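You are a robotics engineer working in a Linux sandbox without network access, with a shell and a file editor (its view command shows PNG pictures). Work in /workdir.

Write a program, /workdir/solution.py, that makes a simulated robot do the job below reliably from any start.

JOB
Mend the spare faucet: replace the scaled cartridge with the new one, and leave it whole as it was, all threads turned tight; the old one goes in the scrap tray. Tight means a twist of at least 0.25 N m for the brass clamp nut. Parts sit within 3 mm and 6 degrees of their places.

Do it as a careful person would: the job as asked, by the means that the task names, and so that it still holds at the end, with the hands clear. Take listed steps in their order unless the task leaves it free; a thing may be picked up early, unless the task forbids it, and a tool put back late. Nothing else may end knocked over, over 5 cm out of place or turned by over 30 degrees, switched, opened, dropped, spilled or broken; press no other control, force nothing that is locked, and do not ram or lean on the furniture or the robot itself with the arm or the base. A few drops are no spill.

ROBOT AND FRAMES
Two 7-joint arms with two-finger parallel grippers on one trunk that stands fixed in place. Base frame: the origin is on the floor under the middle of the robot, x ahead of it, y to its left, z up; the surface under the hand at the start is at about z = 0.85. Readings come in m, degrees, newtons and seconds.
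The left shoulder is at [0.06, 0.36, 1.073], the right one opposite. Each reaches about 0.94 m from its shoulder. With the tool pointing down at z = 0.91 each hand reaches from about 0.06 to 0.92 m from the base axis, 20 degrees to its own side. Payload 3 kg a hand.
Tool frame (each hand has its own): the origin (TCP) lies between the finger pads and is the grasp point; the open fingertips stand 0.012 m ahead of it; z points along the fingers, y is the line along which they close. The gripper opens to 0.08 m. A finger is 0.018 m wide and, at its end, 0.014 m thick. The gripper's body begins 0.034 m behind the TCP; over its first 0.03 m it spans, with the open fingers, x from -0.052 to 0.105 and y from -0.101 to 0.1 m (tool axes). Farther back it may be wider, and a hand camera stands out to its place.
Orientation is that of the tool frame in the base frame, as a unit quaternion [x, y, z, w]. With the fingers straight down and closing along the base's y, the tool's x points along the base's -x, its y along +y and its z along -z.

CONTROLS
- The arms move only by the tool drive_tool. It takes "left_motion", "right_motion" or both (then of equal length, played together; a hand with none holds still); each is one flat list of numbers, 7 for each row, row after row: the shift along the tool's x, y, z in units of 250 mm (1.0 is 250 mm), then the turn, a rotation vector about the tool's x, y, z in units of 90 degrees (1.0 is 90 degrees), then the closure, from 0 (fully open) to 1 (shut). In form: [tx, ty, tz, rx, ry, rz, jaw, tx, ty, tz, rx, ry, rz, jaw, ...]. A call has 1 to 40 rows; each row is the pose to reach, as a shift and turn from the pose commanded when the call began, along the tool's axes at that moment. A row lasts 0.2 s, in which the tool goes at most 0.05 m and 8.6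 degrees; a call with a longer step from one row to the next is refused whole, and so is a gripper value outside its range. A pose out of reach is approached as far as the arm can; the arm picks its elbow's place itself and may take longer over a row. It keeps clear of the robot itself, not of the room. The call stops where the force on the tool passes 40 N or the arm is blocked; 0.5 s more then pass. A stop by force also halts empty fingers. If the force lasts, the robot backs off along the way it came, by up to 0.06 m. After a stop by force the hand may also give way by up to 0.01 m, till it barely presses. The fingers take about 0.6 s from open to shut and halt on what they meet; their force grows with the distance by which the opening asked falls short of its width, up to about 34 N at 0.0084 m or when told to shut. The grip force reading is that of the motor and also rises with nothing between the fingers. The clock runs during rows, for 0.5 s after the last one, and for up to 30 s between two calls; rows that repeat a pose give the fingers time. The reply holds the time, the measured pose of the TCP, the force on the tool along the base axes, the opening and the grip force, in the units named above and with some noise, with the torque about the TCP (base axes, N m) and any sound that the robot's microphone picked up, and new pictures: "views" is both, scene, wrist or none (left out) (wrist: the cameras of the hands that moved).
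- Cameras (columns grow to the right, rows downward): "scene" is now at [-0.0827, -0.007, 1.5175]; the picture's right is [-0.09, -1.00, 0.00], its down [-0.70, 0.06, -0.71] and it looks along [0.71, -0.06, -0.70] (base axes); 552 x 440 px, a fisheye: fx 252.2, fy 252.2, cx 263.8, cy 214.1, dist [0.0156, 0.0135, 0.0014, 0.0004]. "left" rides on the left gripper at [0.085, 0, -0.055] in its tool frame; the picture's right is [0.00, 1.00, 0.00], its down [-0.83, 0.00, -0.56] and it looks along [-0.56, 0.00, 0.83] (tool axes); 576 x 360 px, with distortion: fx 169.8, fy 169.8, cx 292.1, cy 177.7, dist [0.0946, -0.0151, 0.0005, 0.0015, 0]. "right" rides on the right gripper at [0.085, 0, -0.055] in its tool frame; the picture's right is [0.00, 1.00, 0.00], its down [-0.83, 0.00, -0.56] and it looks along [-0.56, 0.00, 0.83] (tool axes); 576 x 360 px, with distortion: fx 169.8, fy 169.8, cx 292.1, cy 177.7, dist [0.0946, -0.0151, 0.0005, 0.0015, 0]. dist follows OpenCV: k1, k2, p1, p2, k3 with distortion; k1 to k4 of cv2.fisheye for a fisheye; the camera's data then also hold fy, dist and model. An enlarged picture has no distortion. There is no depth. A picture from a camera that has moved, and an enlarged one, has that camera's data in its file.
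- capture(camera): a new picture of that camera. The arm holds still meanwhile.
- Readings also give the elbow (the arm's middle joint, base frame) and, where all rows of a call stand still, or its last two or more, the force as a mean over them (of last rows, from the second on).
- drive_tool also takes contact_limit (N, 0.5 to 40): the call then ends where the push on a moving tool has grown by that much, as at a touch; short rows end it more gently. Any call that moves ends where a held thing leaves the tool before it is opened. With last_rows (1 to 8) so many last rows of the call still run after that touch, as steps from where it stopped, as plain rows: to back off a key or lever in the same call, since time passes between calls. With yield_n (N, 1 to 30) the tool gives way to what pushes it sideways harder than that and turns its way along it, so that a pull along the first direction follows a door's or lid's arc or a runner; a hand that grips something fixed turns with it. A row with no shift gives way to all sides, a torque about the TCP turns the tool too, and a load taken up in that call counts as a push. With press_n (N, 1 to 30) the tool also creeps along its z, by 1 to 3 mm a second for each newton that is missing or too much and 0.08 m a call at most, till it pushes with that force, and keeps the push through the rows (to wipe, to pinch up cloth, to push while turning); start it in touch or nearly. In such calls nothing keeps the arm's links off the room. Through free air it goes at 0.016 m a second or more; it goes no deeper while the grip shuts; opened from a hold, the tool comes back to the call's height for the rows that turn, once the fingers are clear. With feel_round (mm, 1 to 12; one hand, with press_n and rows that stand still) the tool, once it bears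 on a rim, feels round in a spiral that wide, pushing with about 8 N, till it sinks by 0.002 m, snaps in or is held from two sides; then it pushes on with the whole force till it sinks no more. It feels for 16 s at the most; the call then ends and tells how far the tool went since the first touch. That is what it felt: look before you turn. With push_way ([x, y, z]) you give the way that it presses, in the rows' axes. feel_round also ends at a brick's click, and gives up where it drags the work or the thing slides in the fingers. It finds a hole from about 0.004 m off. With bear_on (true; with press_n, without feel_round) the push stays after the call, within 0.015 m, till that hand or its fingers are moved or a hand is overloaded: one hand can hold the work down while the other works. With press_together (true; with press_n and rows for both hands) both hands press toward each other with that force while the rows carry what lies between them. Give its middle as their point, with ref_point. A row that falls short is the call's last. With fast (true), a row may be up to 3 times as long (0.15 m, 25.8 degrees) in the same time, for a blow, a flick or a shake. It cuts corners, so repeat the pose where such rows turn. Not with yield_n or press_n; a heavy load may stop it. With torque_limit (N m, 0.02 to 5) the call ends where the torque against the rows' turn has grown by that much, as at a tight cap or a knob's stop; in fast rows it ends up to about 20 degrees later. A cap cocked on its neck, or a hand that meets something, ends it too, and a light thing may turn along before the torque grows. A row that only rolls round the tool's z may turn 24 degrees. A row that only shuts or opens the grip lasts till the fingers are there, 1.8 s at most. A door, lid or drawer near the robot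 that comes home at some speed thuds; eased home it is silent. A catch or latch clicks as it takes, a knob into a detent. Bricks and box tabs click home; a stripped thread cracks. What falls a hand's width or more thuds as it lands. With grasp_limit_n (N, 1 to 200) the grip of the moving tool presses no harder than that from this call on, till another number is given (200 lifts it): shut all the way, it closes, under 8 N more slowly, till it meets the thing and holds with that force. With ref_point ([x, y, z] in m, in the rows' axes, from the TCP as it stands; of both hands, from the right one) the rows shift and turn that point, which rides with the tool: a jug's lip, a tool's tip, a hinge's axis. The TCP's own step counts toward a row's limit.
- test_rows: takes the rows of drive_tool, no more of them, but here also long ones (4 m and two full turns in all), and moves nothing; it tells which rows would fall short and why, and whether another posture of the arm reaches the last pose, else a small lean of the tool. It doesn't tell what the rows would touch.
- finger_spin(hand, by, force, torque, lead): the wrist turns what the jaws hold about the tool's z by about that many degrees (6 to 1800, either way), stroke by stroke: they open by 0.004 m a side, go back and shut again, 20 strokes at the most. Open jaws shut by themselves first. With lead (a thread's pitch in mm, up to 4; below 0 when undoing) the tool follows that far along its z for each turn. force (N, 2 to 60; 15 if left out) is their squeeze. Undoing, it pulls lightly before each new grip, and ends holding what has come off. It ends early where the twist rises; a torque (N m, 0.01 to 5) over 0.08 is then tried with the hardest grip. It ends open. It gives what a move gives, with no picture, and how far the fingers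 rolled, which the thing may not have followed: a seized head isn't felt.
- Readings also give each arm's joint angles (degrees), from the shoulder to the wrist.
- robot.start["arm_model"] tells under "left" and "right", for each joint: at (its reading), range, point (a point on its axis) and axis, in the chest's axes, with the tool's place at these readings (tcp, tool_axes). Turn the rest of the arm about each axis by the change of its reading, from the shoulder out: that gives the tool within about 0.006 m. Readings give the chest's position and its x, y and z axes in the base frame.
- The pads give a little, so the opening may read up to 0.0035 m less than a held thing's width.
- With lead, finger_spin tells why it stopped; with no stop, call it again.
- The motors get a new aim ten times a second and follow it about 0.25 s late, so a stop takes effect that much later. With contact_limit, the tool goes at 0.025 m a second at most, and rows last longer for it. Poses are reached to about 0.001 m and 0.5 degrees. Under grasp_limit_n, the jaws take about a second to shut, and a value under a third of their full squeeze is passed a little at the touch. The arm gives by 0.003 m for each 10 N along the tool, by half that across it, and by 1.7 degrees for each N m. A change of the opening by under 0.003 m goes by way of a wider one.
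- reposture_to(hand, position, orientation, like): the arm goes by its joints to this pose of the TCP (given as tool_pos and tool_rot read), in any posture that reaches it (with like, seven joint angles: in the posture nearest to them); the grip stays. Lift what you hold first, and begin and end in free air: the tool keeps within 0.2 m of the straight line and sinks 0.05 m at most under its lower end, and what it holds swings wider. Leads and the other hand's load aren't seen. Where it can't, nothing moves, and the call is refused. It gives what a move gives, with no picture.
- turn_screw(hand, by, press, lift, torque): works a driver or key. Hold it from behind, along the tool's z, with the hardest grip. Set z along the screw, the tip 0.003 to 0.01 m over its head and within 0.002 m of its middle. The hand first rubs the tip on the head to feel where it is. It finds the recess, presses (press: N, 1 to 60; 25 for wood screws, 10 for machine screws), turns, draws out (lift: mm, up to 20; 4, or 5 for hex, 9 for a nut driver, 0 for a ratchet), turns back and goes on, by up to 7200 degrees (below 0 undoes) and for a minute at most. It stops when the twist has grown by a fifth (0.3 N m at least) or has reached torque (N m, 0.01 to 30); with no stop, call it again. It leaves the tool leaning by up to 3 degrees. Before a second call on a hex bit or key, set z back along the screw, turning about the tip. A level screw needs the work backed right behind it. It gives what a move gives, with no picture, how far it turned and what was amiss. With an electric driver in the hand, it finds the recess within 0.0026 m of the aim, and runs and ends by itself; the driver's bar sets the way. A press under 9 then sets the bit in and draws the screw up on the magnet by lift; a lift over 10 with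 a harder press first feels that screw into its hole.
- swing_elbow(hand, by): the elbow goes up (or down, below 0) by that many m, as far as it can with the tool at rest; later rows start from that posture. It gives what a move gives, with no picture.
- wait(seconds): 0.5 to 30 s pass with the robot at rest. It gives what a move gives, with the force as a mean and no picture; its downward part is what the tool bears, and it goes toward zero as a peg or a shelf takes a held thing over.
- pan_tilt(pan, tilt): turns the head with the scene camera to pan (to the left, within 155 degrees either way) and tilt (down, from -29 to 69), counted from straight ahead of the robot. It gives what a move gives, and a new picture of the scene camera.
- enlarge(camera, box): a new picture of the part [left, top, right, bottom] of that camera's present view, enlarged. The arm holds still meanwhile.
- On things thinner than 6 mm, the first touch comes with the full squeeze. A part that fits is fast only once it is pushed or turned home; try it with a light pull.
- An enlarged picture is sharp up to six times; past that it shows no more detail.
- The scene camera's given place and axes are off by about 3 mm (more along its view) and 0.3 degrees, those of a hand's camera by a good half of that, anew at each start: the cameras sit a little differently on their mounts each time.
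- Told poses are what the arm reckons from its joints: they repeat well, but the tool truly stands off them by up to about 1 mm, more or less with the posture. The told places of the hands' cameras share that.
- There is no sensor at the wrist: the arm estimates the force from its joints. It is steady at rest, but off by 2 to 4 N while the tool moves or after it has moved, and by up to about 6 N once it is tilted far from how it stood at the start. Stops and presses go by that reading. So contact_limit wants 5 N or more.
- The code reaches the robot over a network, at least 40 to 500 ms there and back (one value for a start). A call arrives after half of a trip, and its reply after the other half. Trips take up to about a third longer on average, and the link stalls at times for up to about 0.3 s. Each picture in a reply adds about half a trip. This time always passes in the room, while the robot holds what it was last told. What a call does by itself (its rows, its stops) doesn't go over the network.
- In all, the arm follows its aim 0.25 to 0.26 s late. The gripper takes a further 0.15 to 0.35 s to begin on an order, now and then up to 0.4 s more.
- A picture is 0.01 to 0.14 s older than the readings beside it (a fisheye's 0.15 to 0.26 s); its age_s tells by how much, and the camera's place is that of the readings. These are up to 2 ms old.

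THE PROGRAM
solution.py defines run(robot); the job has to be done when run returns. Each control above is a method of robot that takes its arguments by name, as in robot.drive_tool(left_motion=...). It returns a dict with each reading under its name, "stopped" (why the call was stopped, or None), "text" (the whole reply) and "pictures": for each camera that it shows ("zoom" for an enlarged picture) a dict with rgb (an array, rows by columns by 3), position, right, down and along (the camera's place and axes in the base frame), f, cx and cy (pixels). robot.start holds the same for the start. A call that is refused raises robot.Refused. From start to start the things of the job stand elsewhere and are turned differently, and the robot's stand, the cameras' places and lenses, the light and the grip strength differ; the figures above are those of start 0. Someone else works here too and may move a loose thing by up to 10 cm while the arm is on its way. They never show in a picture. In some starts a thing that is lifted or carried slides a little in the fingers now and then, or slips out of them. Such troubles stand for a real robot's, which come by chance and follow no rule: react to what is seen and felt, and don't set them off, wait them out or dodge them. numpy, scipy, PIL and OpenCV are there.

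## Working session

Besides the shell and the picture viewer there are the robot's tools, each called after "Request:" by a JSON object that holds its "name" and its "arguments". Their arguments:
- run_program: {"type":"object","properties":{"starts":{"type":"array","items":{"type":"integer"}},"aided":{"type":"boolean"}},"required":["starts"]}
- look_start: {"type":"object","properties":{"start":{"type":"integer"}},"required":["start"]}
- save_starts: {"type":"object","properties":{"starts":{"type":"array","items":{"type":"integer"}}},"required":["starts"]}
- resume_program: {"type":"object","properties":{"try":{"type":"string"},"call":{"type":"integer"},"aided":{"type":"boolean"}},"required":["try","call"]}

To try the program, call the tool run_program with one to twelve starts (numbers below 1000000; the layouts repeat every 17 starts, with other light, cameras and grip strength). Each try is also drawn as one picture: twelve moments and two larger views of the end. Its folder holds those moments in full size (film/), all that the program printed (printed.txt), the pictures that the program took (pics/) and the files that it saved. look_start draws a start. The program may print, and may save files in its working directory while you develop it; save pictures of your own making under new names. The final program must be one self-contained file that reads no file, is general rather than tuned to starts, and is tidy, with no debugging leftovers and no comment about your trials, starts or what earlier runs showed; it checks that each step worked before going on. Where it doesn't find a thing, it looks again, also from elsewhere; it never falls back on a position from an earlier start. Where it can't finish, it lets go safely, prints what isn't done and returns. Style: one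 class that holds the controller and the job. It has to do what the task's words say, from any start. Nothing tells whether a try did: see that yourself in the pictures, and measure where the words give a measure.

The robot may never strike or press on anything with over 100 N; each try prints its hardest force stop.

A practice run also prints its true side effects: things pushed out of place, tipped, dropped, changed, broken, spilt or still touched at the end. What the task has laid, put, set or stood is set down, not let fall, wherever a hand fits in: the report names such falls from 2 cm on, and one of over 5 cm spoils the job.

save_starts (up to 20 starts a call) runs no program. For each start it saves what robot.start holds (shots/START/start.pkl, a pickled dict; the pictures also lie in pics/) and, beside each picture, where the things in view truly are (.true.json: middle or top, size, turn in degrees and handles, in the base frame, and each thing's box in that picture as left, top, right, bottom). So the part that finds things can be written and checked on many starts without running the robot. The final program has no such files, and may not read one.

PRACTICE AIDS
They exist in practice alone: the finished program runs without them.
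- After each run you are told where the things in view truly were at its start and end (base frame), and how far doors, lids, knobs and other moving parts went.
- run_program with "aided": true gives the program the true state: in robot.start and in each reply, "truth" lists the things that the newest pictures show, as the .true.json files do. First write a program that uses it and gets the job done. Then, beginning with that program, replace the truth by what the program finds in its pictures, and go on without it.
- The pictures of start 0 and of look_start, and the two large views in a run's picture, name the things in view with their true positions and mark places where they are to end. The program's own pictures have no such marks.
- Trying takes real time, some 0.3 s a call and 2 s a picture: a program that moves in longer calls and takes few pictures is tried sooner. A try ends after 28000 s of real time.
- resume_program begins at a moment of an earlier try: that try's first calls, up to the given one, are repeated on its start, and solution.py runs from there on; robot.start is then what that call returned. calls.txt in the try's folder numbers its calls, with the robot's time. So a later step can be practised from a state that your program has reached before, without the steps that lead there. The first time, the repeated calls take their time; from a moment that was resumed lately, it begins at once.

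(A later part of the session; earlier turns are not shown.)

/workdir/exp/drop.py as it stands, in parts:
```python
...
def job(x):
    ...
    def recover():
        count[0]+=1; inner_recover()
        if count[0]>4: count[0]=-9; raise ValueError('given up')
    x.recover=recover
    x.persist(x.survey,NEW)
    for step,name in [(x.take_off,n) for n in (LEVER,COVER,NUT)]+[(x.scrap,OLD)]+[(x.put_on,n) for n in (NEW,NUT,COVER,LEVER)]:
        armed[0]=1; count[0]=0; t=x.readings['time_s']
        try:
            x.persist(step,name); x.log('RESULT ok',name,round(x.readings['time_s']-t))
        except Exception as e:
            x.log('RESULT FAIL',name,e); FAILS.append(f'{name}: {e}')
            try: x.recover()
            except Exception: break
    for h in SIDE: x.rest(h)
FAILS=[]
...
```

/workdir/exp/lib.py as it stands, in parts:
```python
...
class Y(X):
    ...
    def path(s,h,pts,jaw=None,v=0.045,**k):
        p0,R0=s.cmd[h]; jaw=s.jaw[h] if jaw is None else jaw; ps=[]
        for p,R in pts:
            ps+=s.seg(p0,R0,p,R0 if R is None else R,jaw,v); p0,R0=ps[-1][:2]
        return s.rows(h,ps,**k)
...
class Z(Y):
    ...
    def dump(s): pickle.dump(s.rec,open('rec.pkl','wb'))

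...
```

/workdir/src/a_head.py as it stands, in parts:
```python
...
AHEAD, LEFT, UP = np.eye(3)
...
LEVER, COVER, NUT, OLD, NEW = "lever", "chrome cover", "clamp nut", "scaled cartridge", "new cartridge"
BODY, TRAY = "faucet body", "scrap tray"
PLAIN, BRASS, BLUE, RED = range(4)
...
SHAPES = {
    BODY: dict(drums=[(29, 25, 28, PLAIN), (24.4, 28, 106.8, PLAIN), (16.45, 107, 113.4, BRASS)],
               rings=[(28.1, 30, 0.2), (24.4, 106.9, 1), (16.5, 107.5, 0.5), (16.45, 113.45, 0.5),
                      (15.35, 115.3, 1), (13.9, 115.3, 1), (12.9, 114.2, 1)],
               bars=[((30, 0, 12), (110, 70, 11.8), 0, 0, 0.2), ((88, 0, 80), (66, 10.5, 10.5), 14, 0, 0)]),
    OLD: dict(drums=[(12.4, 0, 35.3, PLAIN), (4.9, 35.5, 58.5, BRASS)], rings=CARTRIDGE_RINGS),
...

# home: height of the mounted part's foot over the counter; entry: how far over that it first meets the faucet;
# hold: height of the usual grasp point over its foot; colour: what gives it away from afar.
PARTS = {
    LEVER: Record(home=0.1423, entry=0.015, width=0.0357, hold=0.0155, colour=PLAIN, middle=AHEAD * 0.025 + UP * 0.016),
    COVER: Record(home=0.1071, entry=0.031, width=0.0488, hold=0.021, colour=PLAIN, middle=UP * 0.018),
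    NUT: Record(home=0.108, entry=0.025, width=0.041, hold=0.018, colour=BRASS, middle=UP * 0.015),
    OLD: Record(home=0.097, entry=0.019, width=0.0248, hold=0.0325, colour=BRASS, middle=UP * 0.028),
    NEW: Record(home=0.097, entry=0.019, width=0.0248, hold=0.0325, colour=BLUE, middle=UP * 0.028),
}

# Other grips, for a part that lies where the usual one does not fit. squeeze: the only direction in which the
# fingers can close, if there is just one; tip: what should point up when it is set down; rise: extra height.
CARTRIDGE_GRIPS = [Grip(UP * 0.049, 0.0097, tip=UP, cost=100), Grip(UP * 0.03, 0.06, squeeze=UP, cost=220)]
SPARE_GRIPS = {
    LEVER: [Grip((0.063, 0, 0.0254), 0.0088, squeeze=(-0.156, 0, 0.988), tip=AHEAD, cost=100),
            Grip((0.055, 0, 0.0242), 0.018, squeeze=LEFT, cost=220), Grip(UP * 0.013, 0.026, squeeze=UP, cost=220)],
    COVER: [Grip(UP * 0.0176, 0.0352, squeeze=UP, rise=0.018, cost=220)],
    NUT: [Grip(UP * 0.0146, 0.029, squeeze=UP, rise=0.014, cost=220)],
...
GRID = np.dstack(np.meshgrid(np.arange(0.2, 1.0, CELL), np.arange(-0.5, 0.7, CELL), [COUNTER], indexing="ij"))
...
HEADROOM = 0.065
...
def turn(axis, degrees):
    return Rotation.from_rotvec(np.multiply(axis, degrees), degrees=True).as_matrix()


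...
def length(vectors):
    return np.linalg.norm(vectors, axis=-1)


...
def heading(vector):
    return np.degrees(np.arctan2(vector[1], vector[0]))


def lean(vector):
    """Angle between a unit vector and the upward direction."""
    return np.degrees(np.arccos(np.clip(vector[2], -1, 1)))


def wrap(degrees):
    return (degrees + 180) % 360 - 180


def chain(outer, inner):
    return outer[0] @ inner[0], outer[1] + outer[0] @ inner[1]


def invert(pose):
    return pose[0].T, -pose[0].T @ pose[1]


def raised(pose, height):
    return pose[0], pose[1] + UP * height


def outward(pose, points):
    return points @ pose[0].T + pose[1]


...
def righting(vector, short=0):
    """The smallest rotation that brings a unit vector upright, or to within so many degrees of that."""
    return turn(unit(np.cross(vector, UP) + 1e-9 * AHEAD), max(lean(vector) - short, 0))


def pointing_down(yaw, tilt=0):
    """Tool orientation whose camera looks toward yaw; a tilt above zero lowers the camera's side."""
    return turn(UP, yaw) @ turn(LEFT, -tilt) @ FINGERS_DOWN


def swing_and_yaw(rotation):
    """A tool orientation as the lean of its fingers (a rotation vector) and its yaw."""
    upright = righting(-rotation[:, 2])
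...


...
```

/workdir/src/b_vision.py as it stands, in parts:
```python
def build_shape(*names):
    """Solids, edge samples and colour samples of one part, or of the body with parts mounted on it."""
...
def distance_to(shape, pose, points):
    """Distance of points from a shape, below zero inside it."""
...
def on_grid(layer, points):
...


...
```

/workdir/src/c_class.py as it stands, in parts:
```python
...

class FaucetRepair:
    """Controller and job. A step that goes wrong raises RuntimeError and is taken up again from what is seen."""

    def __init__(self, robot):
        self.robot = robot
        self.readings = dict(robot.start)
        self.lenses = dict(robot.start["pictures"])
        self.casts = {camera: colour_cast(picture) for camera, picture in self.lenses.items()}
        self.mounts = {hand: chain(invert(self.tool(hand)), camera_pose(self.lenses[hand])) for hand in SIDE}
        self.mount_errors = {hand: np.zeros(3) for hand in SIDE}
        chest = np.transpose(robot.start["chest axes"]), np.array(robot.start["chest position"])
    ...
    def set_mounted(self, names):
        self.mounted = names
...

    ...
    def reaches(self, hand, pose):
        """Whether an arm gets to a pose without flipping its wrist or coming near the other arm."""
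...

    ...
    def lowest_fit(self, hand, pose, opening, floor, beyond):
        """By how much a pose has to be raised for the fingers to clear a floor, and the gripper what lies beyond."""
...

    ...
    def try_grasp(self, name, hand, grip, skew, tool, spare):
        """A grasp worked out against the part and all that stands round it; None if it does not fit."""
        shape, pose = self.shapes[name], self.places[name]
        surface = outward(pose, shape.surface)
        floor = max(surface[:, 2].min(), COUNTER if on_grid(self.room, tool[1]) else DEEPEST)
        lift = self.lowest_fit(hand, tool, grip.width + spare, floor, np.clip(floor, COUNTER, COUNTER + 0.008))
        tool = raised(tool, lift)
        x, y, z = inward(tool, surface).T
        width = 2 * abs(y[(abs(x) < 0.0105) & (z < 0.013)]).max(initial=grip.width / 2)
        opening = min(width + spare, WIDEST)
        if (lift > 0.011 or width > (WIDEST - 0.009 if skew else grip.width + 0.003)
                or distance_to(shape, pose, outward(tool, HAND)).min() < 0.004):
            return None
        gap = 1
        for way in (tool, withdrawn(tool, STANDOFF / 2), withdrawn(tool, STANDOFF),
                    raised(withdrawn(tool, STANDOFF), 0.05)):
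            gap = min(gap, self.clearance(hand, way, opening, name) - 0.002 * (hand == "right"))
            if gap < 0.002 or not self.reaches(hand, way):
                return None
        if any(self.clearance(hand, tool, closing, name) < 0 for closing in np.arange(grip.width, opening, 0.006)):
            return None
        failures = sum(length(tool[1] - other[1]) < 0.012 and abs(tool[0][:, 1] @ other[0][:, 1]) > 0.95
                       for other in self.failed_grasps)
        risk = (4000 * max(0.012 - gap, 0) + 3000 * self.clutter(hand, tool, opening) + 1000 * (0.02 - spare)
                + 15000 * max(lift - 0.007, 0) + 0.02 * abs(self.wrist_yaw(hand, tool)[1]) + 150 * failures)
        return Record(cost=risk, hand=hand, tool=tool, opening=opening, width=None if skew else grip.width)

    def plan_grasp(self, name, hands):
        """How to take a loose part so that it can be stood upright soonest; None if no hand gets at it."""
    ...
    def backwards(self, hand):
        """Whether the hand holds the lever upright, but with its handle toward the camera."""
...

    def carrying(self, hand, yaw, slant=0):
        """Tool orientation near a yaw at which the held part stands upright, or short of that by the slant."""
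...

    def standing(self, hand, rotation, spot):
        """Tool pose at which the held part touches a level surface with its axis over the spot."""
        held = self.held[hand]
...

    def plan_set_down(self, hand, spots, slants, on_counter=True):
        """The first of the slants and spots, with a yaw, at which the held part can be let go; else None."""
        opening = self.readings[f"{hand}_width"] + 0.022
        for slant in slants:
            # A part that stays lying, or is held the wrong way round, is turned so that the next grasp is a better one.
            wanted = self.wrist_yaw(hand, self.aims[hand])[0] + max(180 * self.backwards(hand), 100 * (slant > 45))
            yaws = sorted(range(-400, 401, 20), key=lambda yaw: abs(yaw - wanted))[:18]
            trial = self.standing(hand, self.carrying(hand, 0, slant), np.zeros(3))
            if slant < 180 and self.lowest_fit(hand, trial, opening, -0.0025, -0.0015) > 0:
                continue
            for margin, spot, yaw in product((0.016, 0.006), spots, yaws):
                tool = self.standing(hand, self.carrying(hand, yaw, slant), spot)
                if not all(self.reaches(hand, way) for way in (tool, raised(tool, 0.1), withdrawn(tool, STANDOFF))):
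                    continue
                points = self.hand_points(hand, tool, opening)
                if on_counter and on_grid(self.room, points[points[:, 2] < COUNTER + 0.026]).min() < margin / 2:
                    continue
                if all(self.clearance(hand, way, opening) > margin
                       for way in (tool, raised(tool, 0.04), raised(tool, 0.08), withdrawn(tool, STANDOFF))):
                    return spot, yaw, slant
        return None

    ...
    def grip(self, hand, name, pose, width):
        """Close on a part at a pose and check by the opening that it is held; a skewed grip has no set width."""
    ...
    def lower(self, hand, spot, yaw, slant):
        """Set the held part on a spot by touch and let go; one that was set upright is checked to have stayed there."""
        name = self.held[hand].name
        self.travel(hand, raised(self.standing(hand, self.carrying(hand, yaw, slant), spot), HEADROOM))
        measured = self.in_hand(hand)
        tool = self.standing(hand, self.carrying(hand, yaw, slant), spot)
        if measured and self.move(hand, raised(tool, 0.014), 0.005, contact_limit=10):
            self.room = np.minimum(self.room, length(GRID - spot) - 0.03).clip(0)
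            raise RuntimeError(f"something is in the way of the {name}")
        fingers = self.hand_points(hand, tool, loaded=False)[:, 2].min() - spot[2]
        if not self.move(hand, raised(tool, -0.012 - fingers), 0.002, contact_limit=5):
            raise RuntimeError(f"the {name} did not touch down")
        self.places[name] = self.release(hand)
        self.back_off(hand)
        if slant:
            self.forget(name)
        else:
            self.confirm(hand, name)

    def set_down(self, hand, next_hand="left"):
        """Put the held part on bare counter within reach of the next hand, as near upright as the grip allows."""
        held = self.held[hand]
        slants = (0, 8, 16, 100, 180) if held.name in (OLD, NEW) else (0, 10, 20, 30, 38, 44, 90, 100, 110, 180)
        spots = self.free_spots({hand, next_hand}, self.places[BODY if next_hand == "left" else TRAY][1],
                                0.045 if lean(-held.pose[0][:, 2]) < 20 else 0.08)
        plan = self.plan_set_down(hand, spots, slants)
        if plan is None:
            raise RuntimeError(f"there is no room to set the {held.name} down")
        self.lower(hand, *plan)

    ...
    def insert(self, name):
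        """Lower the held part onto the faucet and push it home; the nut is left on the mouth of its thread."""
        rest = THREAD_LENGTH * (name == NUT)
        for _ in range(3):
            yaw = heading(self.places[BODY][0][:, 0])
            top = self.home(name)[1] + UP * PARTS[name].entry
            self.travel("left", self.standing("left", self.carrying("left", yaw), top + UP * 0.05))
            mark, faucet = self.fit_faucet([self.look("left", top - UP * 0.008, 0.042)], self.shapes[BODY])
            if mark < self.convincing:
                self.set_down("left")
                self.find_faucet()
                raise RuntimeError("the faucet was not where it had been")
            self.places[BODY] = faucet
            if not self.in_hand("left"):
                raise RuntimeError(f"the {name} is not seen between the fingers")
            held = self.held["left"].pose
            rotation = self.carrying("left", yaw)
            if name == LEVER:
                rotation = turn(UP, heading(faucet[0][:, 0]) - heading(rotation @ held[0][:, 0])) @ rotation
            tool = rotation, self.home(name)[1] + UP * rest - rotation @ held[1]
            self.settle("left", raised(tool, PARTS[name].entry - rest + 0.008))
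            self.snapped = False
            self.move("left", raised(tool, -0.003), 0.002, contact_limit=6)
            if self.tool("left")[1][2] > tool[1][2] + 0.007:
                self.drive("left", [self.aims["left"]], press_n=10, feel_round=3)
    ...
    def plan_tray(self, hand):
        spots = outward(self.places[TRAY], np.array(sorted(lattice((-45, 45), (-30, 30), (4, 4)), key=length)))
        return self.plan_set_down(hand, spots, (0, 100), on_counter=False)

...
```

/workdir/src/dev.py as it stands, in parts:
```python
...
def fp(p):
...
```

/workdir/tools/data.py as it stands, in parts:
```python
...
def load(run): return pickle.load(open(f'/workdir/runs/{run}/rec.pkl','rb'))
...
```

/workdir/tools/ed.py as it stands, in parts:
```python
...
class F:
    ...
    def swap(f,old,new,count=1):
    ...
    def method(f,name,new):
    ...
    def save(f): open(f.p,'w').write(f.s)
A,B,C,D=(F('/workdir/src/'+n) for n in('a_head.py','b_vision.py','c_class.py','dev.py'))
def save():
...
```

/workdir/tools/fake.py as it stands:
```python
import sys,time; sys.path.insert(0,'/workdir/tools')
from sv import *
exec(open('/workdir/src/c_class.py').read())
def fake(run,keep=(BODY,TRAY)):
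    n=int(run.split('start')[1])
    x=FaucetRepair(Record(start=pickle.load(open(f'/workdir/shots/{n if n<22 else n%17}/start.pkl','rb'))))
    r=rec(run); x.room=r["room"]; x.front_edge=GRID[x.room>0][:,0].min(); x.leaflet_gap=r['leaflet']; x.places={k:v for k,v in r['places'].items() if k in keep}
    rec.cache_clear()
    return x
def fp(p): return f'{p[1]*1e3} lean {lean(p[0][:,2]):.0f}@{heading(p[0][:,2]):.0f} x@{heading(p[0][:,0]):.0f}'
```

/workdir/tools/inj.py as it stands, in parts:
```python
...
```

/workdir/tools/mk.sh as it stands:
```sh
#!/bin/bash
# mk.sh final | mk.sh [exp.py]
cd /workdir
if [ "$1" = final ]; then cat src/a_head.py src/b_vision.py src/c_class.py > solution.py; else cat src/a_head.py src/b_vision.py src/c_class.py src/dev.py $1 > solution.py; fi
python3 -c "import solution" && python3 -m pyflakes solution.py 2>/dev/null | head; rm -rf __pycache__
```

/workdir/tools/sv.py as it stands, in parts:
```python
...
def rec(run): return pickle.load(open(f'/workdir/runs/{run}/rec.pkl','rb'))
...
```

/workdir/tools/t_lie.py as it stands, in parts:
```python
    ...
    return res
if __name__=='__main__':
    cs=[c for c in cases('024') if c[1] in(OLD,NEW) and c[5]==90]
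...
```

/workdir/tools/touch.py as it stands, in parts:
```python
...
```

```bash
cd /workdir; cat > tools/scenes.py <<'E'
# cache: per run the maps and the places of the parked parts when all three are off
from fake import *
import glob
out={}
for d in sorted(glob.glob('/workdir/runs/02[1467]_*/rec.pkl')):
    run=d.split('/')[-2]; r=rec(run); n=int(run.split('start')[1])
    names={}
    for nm in SHAPES:
        s=build_shape(nm); names[(len(s.points),int(s.colours.sum()))]=nm
    best={}
    for v in r['views']:
        pl={names[k]:p for s,p in v['screens'][1:] if (k:=(len(s.points),int(s.colours.sum()))) in names}
        pl={k:p for k,p in pl.items() if k in (LEVER,COVER,NUT,NEW) and lean(p[0][:,2])<25}
        if len(pl)>len(best): best=pl
    if n%17 not in out or len(best)>=len(out[n%17]['parts']):
        out[n%17]=dict(run=run,room=r['room'],leaflet=r['leaflet'],fixed={k:v for k,v in r['places'].items() if k in (BODY,TRAY)},parts=best)
    rec.cache_clear()
print({k:(v['run'],len(v['parts']),len(v['fixed'])) for k,v in out.items()})
pickle.dump(out,open('/workdir/tools/scenes.pkl','wb'))
E
cd tools; python3 scenes.py
cat > t_relay.py <<'E'
from fake import *
from multiprocessing import Pool
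from collections import Counter
cv2.setNumThreads(1)
SC=pickle.load(open('/workdir/tools/scenes.pkl','rb'))
ORDER=[LEVER,COVER,NUT,NEW]
def scene(k,name):
    s=SC[k]; x=FaucetRepair(Record(start=pickle.load(open(f'/workdir/shots/{k}/start.pkl','rb'))))
    x.room=s['room']; x.front_edge=GRID[x.room>0][:,0].min(); x.leaflet_gap=s['leaflet']; x.places=dict(s['fixed'])
    i=ORDER.index(name)
    x.places.update({n:p for n,p in s['parts'].items() if n!=name and n in ORDER[:i]+[NEW]})
    x.set_mounted([OLD,NUT,COVER][:3-i])
    return x
def rest_on(x,name,R,c): return R,c-R@PARTS[name].middle*[1,1,0]-UP*(x.shapes[name].points@R.T)[:,2].min()
def lying(x,name,rng):
    for _ in range(9999):
        R=turn(UP,rng.uniform(0,360))@turn(LEFT,7*(name==LEVER))@turn(AHEAD,rng.choice([-90,90]))
        c=x.places[BODY][1]+[rng.uniform(-.25,0),rng.uniform(-.25,.12),0]
        pose=rest_on(x,name,R,c)
        if on_grid(x.room,c)>.02 and min(distance_to(x.shapes[n],p,outward(pose,x.shapes[name].surface)).min() for n,p in x.places.items() if n!=name)>.002: return pose
def one(a):
    k,name=a; x=scene(k,name); rng=np.random.default_rng(2+k); out=[]; t0=time.process_time()
    for trial in range(N):
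        x.places[name]=lying(x,name,rng); tr=''
        for n in range(7):
            plan=x.plan_grasp(name,['left','right'])
            if not plan: tr+='N'; break
            h=plan.hand; pose=x.places.pop(name); x.aims[h]=plan.tool; x.openings[h]=0; x.readings[f'{h}_width']=plan.width or plan.opening-.02
            x.held={h:Record(name=name,width=plan.width,pose=chain(invert(plan.tool),pose))}
            res=[]; x.lower=lambda *a:res.append(a)
            try: x.set_down(h)
            except RuntimeError: tr+='R'; x.held={}; break
            _,spot,yaw,slant=res[0]
            q=chain(x.standing(h,x.carrying(h,yaw,slant),spot),x.held[h].pose); x.held={}
            tr+=h[0]
            if slant<50: tr+=str(slant); break
            j=0 if name==LEVER else 2
            R=turn(UP,heading(q[0][:,j])-heading(pose[0][:,j]))@pose[0]
            x.places[name]=R,np.r_[q[1][:2],pose[1][2]]
        else: tr+='!'
        out.append(tr)
    return out,time.process_time()-t0
if __name__=='__main__':
    names=[{'l':LEVER,'n':NEW,'u':NUT,'c':COVER}[c] for c in sys.argv[1]]; N=int(sys.argv[2])
    jobs=list(product(SC,names))
    with Pool(2) as P: rs=P.map(one,jobs,1)
    for n in names:
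        trs=[(j[0],t) for j,r in zip(jobs,rs) if j[1]==n for t in r[0]]
        print(n,'rounds',sorted(Counter(sum(c in 'lr' for c in t) for _,t in trs if t[-1].isdigit()).items()),'slants',sorted(Counter(int(t.lstrip('lr')) for _,t in trs if t[-1].isdigit()).items()),'bad',[f'{k}:{t}' for k,t in trs if not t[-1].isdigit()],'cpu/trial %.1f'%(sum(r[1] for j,r in zip(jobs,rs) if j[1]==n)/len(trs)))
E
time python3 t_relay.py lnuc 6
```

```text
{16: ('027_start33', 4, 2), 3: ('021_start105', 4, 2), 6: ('021_start108', 4, 2), 10: ('021_start112', 4, 2), 11: ('021_start113', 4, 2), 12: ('024_start29', 4, 2), 13: ('024_start30', 4, 2), 14: ('027_start31', 4, 2), 2: ('026_start206', 4, 2), 5: ('026_start209', 4, 2), 7: ('026_start211', 4, 2), 8: ('024_start25', 4, 2), 9: ('024_start26', 4, 2), 0: ('027_start34', 4, 2), 1: ('027_start35', 4, 2), 4: ('026_start208', 4, 2), 15: ('027_start32', 4, 2)}
lever rounds [(1, 52), (2, 33), (3, 7), (4, 4), (5, 2), (6, 2)] slants [(38, 11), (44, 89)] bad ['2:lllllll!', '5:lllllll!'] cpu/trial 0.5
new cartridge rounds [(1, 74), (2, 22), (3, 5)] slants [(0, 22), (8, 52), (16, 27)] bad ['7:rllllll!'] cpu/trial 0.5
clamp nut rounds [(1, 85), (2, 16), (3, 1)] slants [(10, 14), (20, 48), (30, 28), (38, 11), (44, 1)] bad [] cpu/trial 0.5
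chrome cover rounds [(1, 90), (2, 12)] slants [(0, 12), (10, 42), (20, 33), (30, 10), (38, 3), (44, 2)] bad [] cpu/trial 0.5
real	1m55.143s
user	3m40.964s
sys	0m3.315s
```

```bash
cd /workdir; cp -r src /tmp/src_028a; python3 - <<'E'
import sys,re; sys.path.insert(0,'tools')
from ed import *
A.swap(A.s[A.s.index("# home: height"):A.s.index("# Other grips")],'''# home: height of the mounted part's foot over the counter; entry: how far over that it first meets the faucet;
# hold: height of the usual grasp point over its foot; colour: what gives it away from afar;
# slants: angles off the upright from which it settles on its foot when let go.
CARTRIDGE = dict(home=0.097, entry=0.019, width=0.0248, hold=0.0325, middle=UP * 0.028, slants=(0, 8, 16))
PARTS = {
    LEVER: Record(home=0.1423, entry=0.015, width=0.0357, hold=0.0155, colour=PLAIN, middle=AHEAD * 0.025 + UP * 0.016,
                  slants=(0, 10, 20, 30, 38, 44, 50, 56)),
    COVER: Record(home=0.1071, entry=0.031, width=0.0488, hold=0.021, colour=PLAIN, middle=UP * 0.018,
                  slants=(0, 10, 20, 30, 38, 44)),
    NUT: Record(home=0.108, entry=0.025, width=0.041, hold=0.018, colour=BRASS, middle=UP * 0.015,
                slants=(0, 10, 20, 30, 38, 44)),
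    OLD: Record(colour=BRASS, **CARTRIDGE),
    NEW: Record(colour=BLUE, **CARTRIDGE),
}
LYING = (90, 100, 110, 180)

''')
C.method('carrying','')
C.swap('''

class FaucetRepair:''','''

def carrying(held, yaw, slant=0):
    """Tool orientation near a yaw at which a held part stands upright, or short of that by the slant."""
    return righting(pointing_down(yaw) @ held.pose[0][:, 2], slant) @ pointing_down(yaw)


class FaucetRepair:''')
C.method('standing','''
    def standing(self, held, spot, yaw, slant=0):
        """Tool pose at which a held part touches a level surface with its axis over the spot."""
        rotation = carrying(held, yaw, slant)
        pose = chain((rotation, np.zeros(3)), held.pose)
        lowest = outward(pose, self.shapes[held.name].points)[:, 2].min()
        return rotation, spot - outward(pose, UP * PARTS[held.name].hold) * [1, 1, 0] - UP * lowest

    def slants(self, hand, held, opening):
        """The slants, least first, at which a held part meets a level surface before the gripper does."""
        for slant in PARTS[held.name].slants + LYING:
            tool = self.standing(held, np.zeros(3), 0, slant)
            if slant == LYING[-1] or not self.lowest_fit(hand, tool, opening, -0.0025, -0.0015):
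                yield slant
''')
C.swap(C.s[C.s.index("    def plan_set_down("):C.s.index("                if not all(self.reaches(hand, way) for way in (tool, raised(tool, 0.1)")],'''    def handiest_yaw(self, hand, spot, slant):
        """The yaw at which the held part is best let go for the grasp that follows."""
        held, present = self.held[hand], swing_and_yaw(self.aims[hand][0])[1]
        if slant not in LYING:
            return present + 180 * self.backwards(hand)
        tip = carrying(held, 0, slant) @ held.pose[0][:, 0 if held.name == LEVER else 2]
        toward_arm = heading(self.shoulders["left"] - spot) - heading(tip)
        return max(toward_arm - 60, toward_arm + 60, key=lambda yaw: abs(wrap(yaw - present)))

    def plan_set_down(self, hand, spots, on_counter=True):
        """The least slant and the first of the spots, with a yaw, at which the held part can be let go; else None."""
        held, opening = self.held[hand], self.readings[f"{hand}_width"] + 0.022
        for slant, margin, spot in product(self.slants(hand, held, opening), (0.016, 0.006), spots):
            wanted = self.handiest_yaw(hand, spot, slant)
            for yaw in sorted(range(0, 360, 20), key=lambda yaw: abs(wrap(yaw - wanted))):
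                tool = self.standing(held, spot, yaw, slant)
''')
C.swap('''raised(self.standing(hand, self.carrying(hand, yaw, slant), spot), HEADROOM)''','''raised(self.standing(self.held[hand], spot, yaw, slant), HEADROOM)''')
C.swap('''tool = self.standing(hand, self.carrying(hand, yaw, slant), spot)''','''tool = self.standing(self.held[hand], spot, yaw, slant)''')
C.swap('''        slants = (0, 8, 16, 100, 180) if held.name in (OLD, NEW) else (0, 10, 20, 30, 38, 44, 90, 100, 110, 180)
''','')
C.swap("self.plan_set_down(hand, spots, slants)","self.plan_set_down(hand, spots)")
C.swap("self.plan_set_down(hand, spots, (0, 100), on_counter=False)","self.plan_set_down(hand, spots, on_counter=False)")
C.swap('''self.standing("left", self.carrying("left", yaw), top + UP * 0.05)''','''self.standing(self.held["left"], top + UP * 0.05, yaw)''')
C.swap('''rotation = self.carrying("left", yaw)''','''rotation = carrying(self.held["left"], yaw)''')
C.swap('''        return Record(cost=risk, hand=hand,''','''        slant = next(self.slants(hand, Record(name=name, pose=chain(invert(tool), pose)), opening)) * (name != OLD)
        return Record(cost=risk + slant, hand=hand,''')
save()
E
grep -n "carrying\|standing" src/*.py | cut -c1-140; sed -i 's/x.standing(h,x.carrying(h,yaw,slant),spot)/x.standing(x.held[h],spot,yaw,slant)/; s/slant<50/slant<60/' tools/t_relay.py; cd tools; time python3 t_relay.py lnuc 6
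```

```text
src/c_class.py:22:def carrying(held, yaw, slant=0):
src/c_class.py:289:    def standing(self, held, spot, yaw, slant=0):
src/c_class.py:291:        rotation = carrying(held, yaw, slant)
src/c_class.py:299:            tool = self.standing(held, np.zeros(3), 0, slant)
src/c_class.py:308:        tip = carrying(held, 0, slant) @ held.pose[0][:, 0 if held.name == LEVER else 2]
src/c_class.py:318:                tool = self.standing(held, spot, yaw, slant)
src/c_class.py:680:        self.travel(hand, raised(self.standing(self.held[hand], spot, yaw, slant), HEADROOM))
src/c_class.py:682:        tool = self.standing(self.held[hand], spot, yaw, slant)
src/c_class.py:772:            self.travel("left", self.standing(self.held["left"], top + UP * 0.05, yaw))
src/c_class.py:782:            rotation = carrying(self.held["left"], yaw)
lever rounds [(1, 89), (2, 12), (3, 1)] slants [(30, 1), (38, 14), (44, 54), (50, 10), (56, 23)] bad [] cpu/trial 1.3
new cartridge rounds [(1, 91), (2, 9), (3, 1)] slants [(0, 25), (8, 52), (16, 24)] bad ['15:lllllll!'] cpu/trial 0.7
clamp nut rounds [(1, 90), (2, 12)] slants [(10, 37), (20, 30), (30, 26), (38, 5), (44, 4)] bad [] cpu/trial 1.0
chrome cover rounds [(1, 92), (2, 10)] slants [(0, 16), (10, 54), (20, 21), (30, 7), (38, 1), (44, 3)] bad [] cpu/trial 1.0
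real	3m31.755s
user	6m48.026s
sys	0m2.916s
```

```bash
cd /workdir; python3 - <<'E'
import sys,re; sys.path.insert(0,'tools')
from ed import *
C.swap("Record(cost=risk + slant, hand=hand, tool=tool, opening=opening, width=None if skew else grip.width)","""Record(cost=risk + slant ** 1.5 / 9, hand=hand, tool=tool, opening=opening,
                      width=None if skew else grip.width)""")
save()
E
cd tools; python3 - <<'E'
s=open('t_relay.py').read()
s=s.replace("            tr+=h[0]\n","            tr+=h[0]\n            if n>2: print(k,name,n,fp(pose),'|',round(plan.cost),plan.width,fp(plan.tool),'|',spot*1e3,yaw,slant,flush=True)\n")
open('t_relay.py','w').write(s)
E
time python3 t_relay.py n 12
```

```text
14 new cartridge 3 [432.25 275.85 862.27] lean 90@120 x@-150 | 157 0.0248 [416. 304. 865.] lean 180@30 x@120 | [416. 304. 850.] 60 90
14 new cartridge 4 [432.25 332.15 862.27] lean 90@-120 x@-30 | 160 0.0248 [416. 304. 865.] lean 180@-30 x@-120 | [416. 304. 850.] 300 90
14 new cartridge 5 [432.25 275.85 862.27] lean 90@120 x@-150 | 157 0.0248 [416. 304. 865.] lean 180@30 x@120 | [416. 304. 850.] 60 90
14 new cartridge 6 [432.25 332.15 862.27] lean 90@-120 x@-30 | 160 0.0248 [416. 304. 865.] lean 180@-30 x@-120 | [416. 304. 850.] 300 90
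15 new cartridge 3 [432.25 332.15 862.27] lean 90@-120 x@-30 | 160 0.0248 [416. 304. 865.] lean 180@-30 x@-120 | [416. 304. 850.] 300 90
15 new cartridge 4 [432.25 275.85 862.27] lean 90@120 x@-150 | 157 0.0248 [416. 304. 865.] lean 180@30 x@120 | [416. 304. 850.] 60 90
15 new cartridge 5 [432.25 332.15 862.27] lean 90@-120 x@-30 | 160 0.0248 [416. 304. 865.] lean 180@-30 x@-120 | [416. 304. 850.] 300 90
15 new cartridge 6 [432.25 275.85 862.27] lean 90@120 x@-150 | 157 0.0248 [416. 304. 865.] lean 180@30 x@120 | [416. 304. 850.] 60 90
new cartridge rounds [(1, 174), (2, 24), (3, 3)] slants [(0, 38), (8, 120), (16, 43)] bad ['13:N', '14:lllllll!', '15:lllllll!'] cpu/trial 0.7
real	1m11.256s
user	2m15.819s
sys	0m1.539s
```

```bash
cd /workdir; python3 - <<'E'
import sys,re; sys.path.insert(0,'tools')
from ed import *
C.method('handiest_yaw','''
    def handiest_yaw(self, hand, spot, slant):
        """The yaw at which to let the held part go; a lying one is turned so that the left hand can lean over it."""
        held, present = self.held[hand], swing_and_yaw(self.aims[hand][0])[1]
        if slant not in LYING:
            return present + 180 * self.backwards(hand)
        tip = carrying(held, 0, slant) @ held.pose[0][:, 0 if held.name == LEVER else 2]
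        to_shoulder = (self.shoulders["left"] - spot)[:2]
        middle, aside = heading(to_shoulder) - heading(tip), np.interp(length(to_shoulder), (0.36, 0.66), (130, 60))
        return max(middle - aside, middle + aside, key=lambda yaw: abs(wrap(yaw - present)))
''')
save()
E
cd tools; time python3 t_relay.py ln 12
```

```text
lever rounds [(1, 189), (2, 15)] slants [(30, 1), (38, 33), (44, 104), (50, 17), (56, 49)] bad [] cpu/trial 1.0
new cartridge rounds [(1, 174), (2, 27), (3, 2)] slants [(0, 39), (8, 122), (16, 42)] bad ['13:N'] cpu/trial 0.7
real	2m58.233s
user	5m45.441s
sys	0m2.340s
```

```bash
cd /workdir; sed -e 's/for step,name in .*:$/for step,name in [(x.take_off,LEVER),(x.put_on,LEVER)]*3:/' exp/drop.py > exp/droplever.py; python3 - <<'E'
s=open('/workdir/exp/droplever.py').read()
s=s.replace("""            try: x.recover()
            except Exception: break
""","            break\n")
open('/workdir/exp/droplever.py','w').write(s)
E
tools/mk.sh exp/droplever.py; awk 'length>120' src/[abc]_*.py; cp -r src /tmp/src_028
```

```text
(no output)
```

Request:
{"name": "run_program", "arguments": {"starts": [34,35,36,205,27,29,31,32], "aided": true}}

```text
start 34: the program ran to its end; ended at 793 s after 301 calls; force stops 0; side effects: none; picture: runs/028_start34/film.png
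truly, at the start (base frame, m): faucet body middle [0.704, 0.053, 0.907], turned -93.0 degrees; cartridge middle [0.46, 0.059, 0.862], turned -74.0 degrees; chrome cover middle [0.706, 0.09, 0.975], turned -93.0 degrees; faucet lever middle [0.704, 0.059, 1.009], turned -93.0 degrees; spare scrap top [0.77, -0.24, 0.854], turned -90.0 degrees; spares pad middle [0.536, 0.127, 0.853], turned -75.0 degrees; side plate middle [0.575, -0.28, 0.86], turned -90.0 degrees
truly, at the end (base frame, m): faucet body middle [0.704, 0.053, 0.907], turned -93.0 degrees; cartridge middle [0.546, 0.002, 0.88], turned 106.0 degrees; brass clamp nut middle [0.706, 0.09, 0.972], turned -93.0 degrees; chrome cover middle [0.706, 0.09, 0.975], turned -93.0 degrees; faucet lever middle [0.663, 0.003, 0.887], turned -84.0 degrees; scaled cartridge middle [0.706, 0.09, 0.977], turned -93.0 degrees; spare scrap top [0.77, -0.24, 0.854], turned -90.0 degrees; side plate middle [0.575, -0.28, 0.86], turned -90.0 degrees
['lever: given up']

start 35: the program ran to its end; ended at 1367 s after 605 calls; force stops 1, the hardest at 40 N; side effects: none; picture: runs/028_start35/film.png
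truly, at the start (base frame, m): faucet body middle [0.749, 0.098, 0.907], turned -72.0 degrees; cartridge middle [0.524, -0.013, 0.88], turned 89.0 degrees; chrome cover middle [0.737, 0.133, 0.975], turned -72.0 degrees; faucet lever middle [0.747, 0.103, 1.009], turned -72.0 degrees; spare scrap top [0.77, -0.24, 0.854], turned -90.0 degrees; spares pad middle [0.54, 0.13, 0.853], turned -90.0 degrees; side plate middle [0.575, -0.28, 0.86], turned -90.0 degrees; scrap tray middle [0.77, -0.24, 0.865], turned -90.0 degrees
truly, at the end (base frame, m): faucet body middle [0.749, 0.098, 0.907], turned -72.0 degrees; cartridge middle [0.476, -0.036, 0.863], turned 113.0 degrees; chrome cover middle [0.737, 0.133, 0.975], turned -72.0 degrees; faucet lever middle [0.746, 0.103, 1.009], turned -73.0 degrees; spare scrap top [0.77, -0.24, 0.854], turned -90.0 degrees; side plate middle [0.575, -0.28, 0.86], turned -90.0 degrees
[]

start 36: the program ran to its end; ended at 1633 s after 590 calls; force stops 0; side effects: spare lever on the floor; spare lever was dropped, not set down; picture: runs/028_start36/film.png
truly, at the start (base frame, m): faucet body middle [0.616, 0.058, 0.907], turned -105.0 degrees; cartridge middle [0.472, -0.066, 0.88], turned -41.0 degrees; chrome cover middle [0.626, 0.093, 0.975], turned -105.0 degrees; faucet lever middle [0.618, 0.063, 1.009], turned -105.0 degrees; spare scrap top [0.67, -0.24, 0.854], turned -90.0 degrees; scrap tray middle [0.67, -0.24, 0.865], turned -90.0 degrees; side plate middle [0.475, -0.28, 0.86], turned -90.0 degrees; faucet leaflet middle [0.898, -0.106, 0.983], turned -85.0 degrees
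truly, at the end (base frame, m): faucet body middle [0.616, 0.058, 0.907], turned -105.0 degrees; cartridge middle [0.472, -0.066, 0.88], turned -41.0 degrees; chrome cover middle [0.626, 0.093, 0.975], turned -105.0 degrees; faucet lever middle [0.323, 0.048, 0.013], turned 95.0 degrees; spare scrap top [0.67, -0.24, 0.854], turned -90.0 degrees; side plate middle [0.475, -0.28, 0.86], turned -90.0 degrees; dish rack middle [0.59, -0.68, 0.913], turned -90.0 degrees
['lever: given up']

start 205: the program ran to its end; ended at 1605 s after 636 calls; force stops 0; side effects: none; picture: runs/028_start205/film.png
truly, at the start (base frame, m): faucet body middle [0.749, 0.098, 0.907], turned -72.0 degrees; cartridge middle [0.524, -0.013, 0.88], turned 89.0 degrees; chrome cover middle [0.737, 0.133, 0.975], turned -72.0 degrees; faucet lever middle [0.747, 0.103, 1.009], turned -72.0 degrees; spare scrap top [0.77, -0.24, 0.854], turned -90.0 degrees; spares pad middle [0.54, 0.13, 0.853], turned -90.0 degrees; side plate middle [0.575, -0.28, 0.86], turned -90.0 degrees; scrap tray middle [0.77, -0.24, 0.865], turned -90.0 degrees; faucet leaflet middle [0.988, -0.123, 0.983], turned -96.0 degrees
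truly, at the end (base frame, m): faucet body middle [0.749, 0.098, 0.907], turned -72.0 degrees; cartridge middle [0.524, -0.013, 0.88], turned 89.0 degrees; chrome cover middle [0.737, 0.133, 0.975], turned -72.0 degrees; faucet lever middle [0.747, 0.103, 1.009], turned -73.0 degrees; spare scrap top [0.77, -0.24, 0.854], turned -90.0 degrees; side plate middle [0.575, -0.28, 0.86], turned -90.0 degrees
[]

start 27: the program ran to its end; ended at 297 s after 109 calls; force stops 0; side effects: none; picture: runs/028_start27/film.png
truly, at the start (base frame, m): faucet body middle [0.738, -0.005, 0.907], turned -63.0 degrees; cartridge middle [0.623, 0.22, 0.88], turned 57.0 degrees; chrome cover middle [0.721, 0.027, 0.975], turned -63.0 degrees; faucet lever middle [0.735, -0.001, 1.009], turned -63.0 degrees; spare scrap top [0.77, -0.24, 0.854], turned -90.0 degrees; side plate middle [0.575, -0.28, 0.86], turned -90.0 degrees; scrap tray middle [0.77, -0.24, 0.865], turned -90.0 degrees; spares pad middle [0.54, 0.13, 0.853], turned -90.0 degrees
truly, at the end (base frame, m): faucet body middle [0.738, -0.005, 0.907], turned -63.0 degrees; cartridge middle [0.623, 0.22, 0.88], turned 57.0 degrees; chrome cover middle [0.721, 0.027, 0.975], turned -63.0 degrees; faucet lever middle [0.684, -0.102, 0.863], turned -61.0 degrees; scaled cartridge middle [0.721, 0.027, 0.977], turned -63.0 degrees; spare scrap top [0.77, -0.24, 0.854], turned -90.0 degrees; side plate middle [0.575, -0.28, 0.86], turned -90.0 degrees
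['lever: given up']

start 29: the program ran to its end; ended at 977 s after 357 calls; force stops 1, the hardest at 40 N; side effects: none; picture: runs/028_start29/film.png
truly, at the start (base frame, m): faucet body middle [0.568, 0.166, 0.907], turned -91.0 degrees; cartridge middle [0.426, 0.197, 0.886], turned -169.0 degrees; chrome cover middle [0.568, 0.203, 0.975], turned -91.0 degrees; faucet lever middle [0.568, 0.172, 1.009], turned -91.0 degrees; spare scrap top [0.62, -0.09, 0.854], turned -90.0 degrees; side plate middle [0.425, -0.13, 0.86], turned -90.0 degrees; scrap tray middle [0.62, -0.09, 0.865], turned -90.0 degrees
truly, at the end (base frame, m): faucet body middle [0.567, 0.167, 0.907], turned -91.0 degrees; cartridge middle [0.426, 0.195, 0.886], turned -170.0 degrees; chrome cover middle [0.568, 0.203, 0.975], turned -91.0 degrees; faucet lever middle [0.459, 0.192, 0.866], turned -84.0 degrees; spare scrap top [0.62, -0.09, 0.854], turned -90.0 degrees; dish rack middle [0.54, -0.53, 0.913], turned -90.0 degrees
['lever: given up']

start 31: the program ran to its end; ended at 1552 s after 575 calls; force stops 0; side effects: spare lever was dropped, not set down; picture: runs/028_start31/film.png
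truly, at the start (base frame, m): faucet body middle [0.638, 0.103, 0.907], turned -82.0 degrees; cartridge middle [0.465, 0.066, 0.88], turned 143.0 degrees; chrome cover middle [0.633, 0.14, 0.975], turned -82.0 degrees; faucet lever middle [0.637, 0.109, 1.009], turned -82.0 degrees; spare scrap top [0.67, -0.19, 0.854], turned -90.0 degrees; spares pad middle [0.44, 0.18, 0.853], turned -90.0 degrees; scrap tray middle [0.67, -0.19, 0.865], turned -90.0 degrees; side plate middle [0.475, -0.23, 0.86], turned -90.0 degrees; faucet leaflet middle [0.854, -0.083, 0.983], turned -87.0 degrees
truly, at the end (base frame, m): faucet body middle [0.638, 0.103, 0.907], turned -82.0 degrees; cartridge middle [0.368, 0.052, 0.88], turned 143.0 degrees; chrome cover middle [0.633, 0.14, 0.975], turned -82.0 degrees; faucet lever middle [0.637, 0.109, 1.009], turned -83.0 degrees; spare scrap top [0.67, -0.19, 0.854], turned -90.0 degrees; dish rack middle [0.59, -0.63, 0.913], turned -90.0 degrees; side plate middle [0.475, -0.23, 0.86], turned -90.0 degrees
[]

start 32: the program ran to its end; ended at 2145 s after 924 calls; force stops 1, the hardest at 40 N; side effects: spare cartridge on the floor; picture: runs/028_start32/film.png
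truly, at the start (base frame, m): faucet body middle [0.628, 0.126, 0.907], turned -71.0 degrees; cartridge middle [0.432, 0.034, 0.88], turned 57.0 degrees; chrome cover middle [0.616, 0.161, 0.975], turned -71.0 degrees; faucet lever middle [0.626, 0.131, 1.009], turned -71.0 degrees; spare scrap top [0.67, -0.19, 0.854], turned -90.0 degrees; scrap tray middle [0.67, -0.19, 0.865], turned -90.0 degrees; side plate middle [0.475, -0.23, 0.86], turned -90.0 degrees; spares pad middle [0.44, 0.18, 0.853], turned -90.0 degrees; faucet leaflet middle [0.89, 0.038, 0.983], turned -80.0 degrees
truly, at the end (base frame, m): faucet body middle [0.628, 0.126, 0.907], turned -71.0 degrees; cartridge middle [0.253, 0.036, 0.013], turned 116.0 degrees; chrome cover middle [0.616, 0.161, 0.975], turned -71.0 degrees; faucet lever middle [0.479, 0.111, 0.865], turned 8.0 degrees; scaled cartridge middle [0.616, 0.161, 0.977], turned -71.0 degrees; spare scrap top [0.67, -0.19, 0.854], turned -90.0 degrees; dish rack middle [0.59, -0.63, 0.913], turned -90.0 degrees; side plate middle [0.468, -0.242, 0.86], turned -94.0 degrees
['lever: given up']
```

```bash
cd /workdir; python3 tools/inj.py 028 | cut -c1-230; python3 tools/touch.py 028; for r in runs/028_*; do awk -v r=$r '/INJECT/{s=s" |"} /> lower/{s=s" "$NF} END{print r,s}' $r/log.txt; done
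```

```text
028_start205
   98.3 - 149.1 ok lever 75 [ 749. 101. 1010.] tilt 13 yaw -71.0 
   163.0 - 487.0 ok lever 338 [644. -30. 864.] tilt 90 yaw -29.0 
   509.7 - 732.6 ok lever 246 [700. 51. 887.] tilt 23 yaw -83.0 {'lever slipped out of fingers': 1}
   747.4 - 1128.3 ok lever 396 [632. 63. 864.] tilt 90 yaw 74.0 
   1152.3 - 1231.8 ok lever 104 [616. 3. 866.] tilt 0 yaw -120.0 
   1245.7 - 1599.5 ok lever 368 [539. 18. 864.] tilt 90 yaw -92.0 
028_start27
   95.1 - 276.3 FAIL lever given up [ 684. -102. 863.] tilt 176 yaw -61.0 {'no hand could get at lever': 4}
028_start29
   95.9 - 403.4 ok lever 333 [433. 228. 868.] tilt 90 yaw 9.0 
   426.3 - 529.2 ok lever 126 [487. 103. 874.] tilt 17 yaw 44.0 
   554.4 - 631.6 ok lever 102 [466. 257. 861.] tilt 21 yaw -77.0 
   646.6 - 973.1 FAIL lever given up [459. 192. 866.] tilt 172 yaw -84.0 {'stopped in row 10 (left hand): force o': 1, 'fingers met something on their way in': 3}
028_start31
   108.2 - 274.5 ok lever 194 [586. -70. 863.] tilt 176 yaw -44.0 
   307.7 - 460.3 ok lever 186 [543. 24. 864.] tilt 90 yaw -81.0 
   484.2 - 827.4 ok lever 367 [429. 51. 864.] tilt 90 yaw -176.0 
   845.1 - 1003.0 ok lever 176 [566. 54. 879.] tilt 45 yaw -150.0 
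   1025.5 - 1239.8 ok lever 237 [573. 24. 883.] tilt 146 yaw -2.0 
   1257.3 - 1546.2 ok lever 306 [506. 16. 864.] tilt 90 yaw 128.0 
028_start32
   80.7 - 307.5 ok lever 247 [582. -49. 864.] tilt 90 yaw -176.0 {'stopped in row 11 (left hand): force o': 1}
   318.4 - 863.8 ok lever 556 [547. -32. 864.] tilt 90 yaw -65.0 {'lever slipped out of fingers': 1}
   882.0 - 1191.8 ok lever 328 [ 536. -125. 863.] tilt 176 yaw -42.0 {'fingers met something on their way in': 1}
   1205.1 - 1561.8 ok lever 370 [443. 22. 863.] tilt 176 yaw -47.0 {'new cartridge is nowhere to be seen': 1}
   1579.5 - 1761.7 ok lever 200 [617. -18. 863.] tilt 176 yaw 5.0 {'lever slipped out of fingers': 1}
   1773.3 - 2140.7 FAIL lever given up [492. 13. 861.] tilt 21 yaw -136.0 {'lever slipped out of fingers': 1, 'fingers met something on their way in': 3}
028_start34
   162.9 - 361.6 ok lever 227 [653. 7. 887.] tilt 21 yaw -96.0 
   376.6 - 575.0 ok lever 213 [544. -37. 864.] tilt 90 yaw -162.0 
   596.6 - 775.7 FAIL lever given up [663. 3. 887.] tilt 21 yaw -84.0 {'no hand could get at lever': 4}
028_start35
   81.6 - 395.2 ok lever 334 [842. 100. 866.] tilt 0 yaw 111.0 {'fingers met something on their way in': 1}
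   407.3 - 684.9 ok lever 290 [581. 51. 864.] tilt 90 yaw 149.0 {'fingers met something on their way in': 1}
   703.0 - 829.5 ok lever 145 [647. 39. 861.] tilt 21 yaw -114.0 
   840.4 - 953.9 ok lever 124 [545. 31. 862.] tilt 16 yaw 114.0 
   972.4 - 1250.5 ok lever 297 [619. 32. 863.] tilt 176 yaw -93.0 {'fingers met something on their way in': 1, 'stopped in row 18 (left hand): force o': 1}
   1263.5 - 1361.4 ok lever 111 [642. 48. 866.] tilt 0 yaw -135.0 
028_start36
   83.3 - 190.6 ok lever 129 [425. -66. 861.] tilt 21 yaw -136.0 
   212.2 - 361.2 ok lever 171 [509. 31. 861.] tilt 21 yaw -101.0 
   379.2 - 555.1 ok lever 194 [442. 6. 864.] tilt 90 yaw -37.0 
   566.0 - 658.9 ok lever 104 [440. -36. 861.] tilt 21 yaw -148.0 
   677.0 - 1629.8 FAIL lever given up [323. 48. 13.] tilt 176 yaw 95.0 {'fingers did not close on lever': 1, 'lever is nowhere to be seen': 1, 'lever is no longer where it was': 2}
028_start205 16 lev/56:49@339.5 lev/44:19@412.5 lev/38:25@830.6 lev/50:43@974.0 lev/50:28@1055.7 lev/44:64@1525.6
028_start27 0
028_start29 6 lev/38:80@330.6 lev/38:5@332.4
028_start31 13 lev:66@931.4 lev/50:35@1401.7 lev/44:25@1466.6
028_start32 23 lev/44:20@198.9 lev/44:30@564.4 lev/110:79@1983.8
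028_start34 5 lev:8@241.3
028_start35 13 lev:58@157.9
028_start36 8 lev/44:20@507.0
runs/028_start205  0 | 0 | 56 56 44 0 | 0 0 0 0 | 38 56 50 50 0 | 0 | 56 56 50 44
runs/028_start27  0 |
runs/028_start29  0 | 56 50 38 0 | 0 | 0 |
runs/028_start31  0 | 90 0 | 38 0 | 90 90 38 0 | 0 0 | 100 44 0 | 50 44
runs/028_start32  0 | 56 44 44 0 0 | 50 56 56 44 100 90 90 0 | 90 100 90 0 | 100 50 44 0 | 90 90 0 | 110 90
runs/028_start34  8 0 | 0 10 0 | 38 0 |
runs/028_start35  0 | 0 56 38 0 | 56 38 0 | 10 0 | 0 0 | 90 180 90 0 | 0
runs/028_start36  0 | 0 0 | 0 0 0 | 56 44 0 | 0 0 |
```

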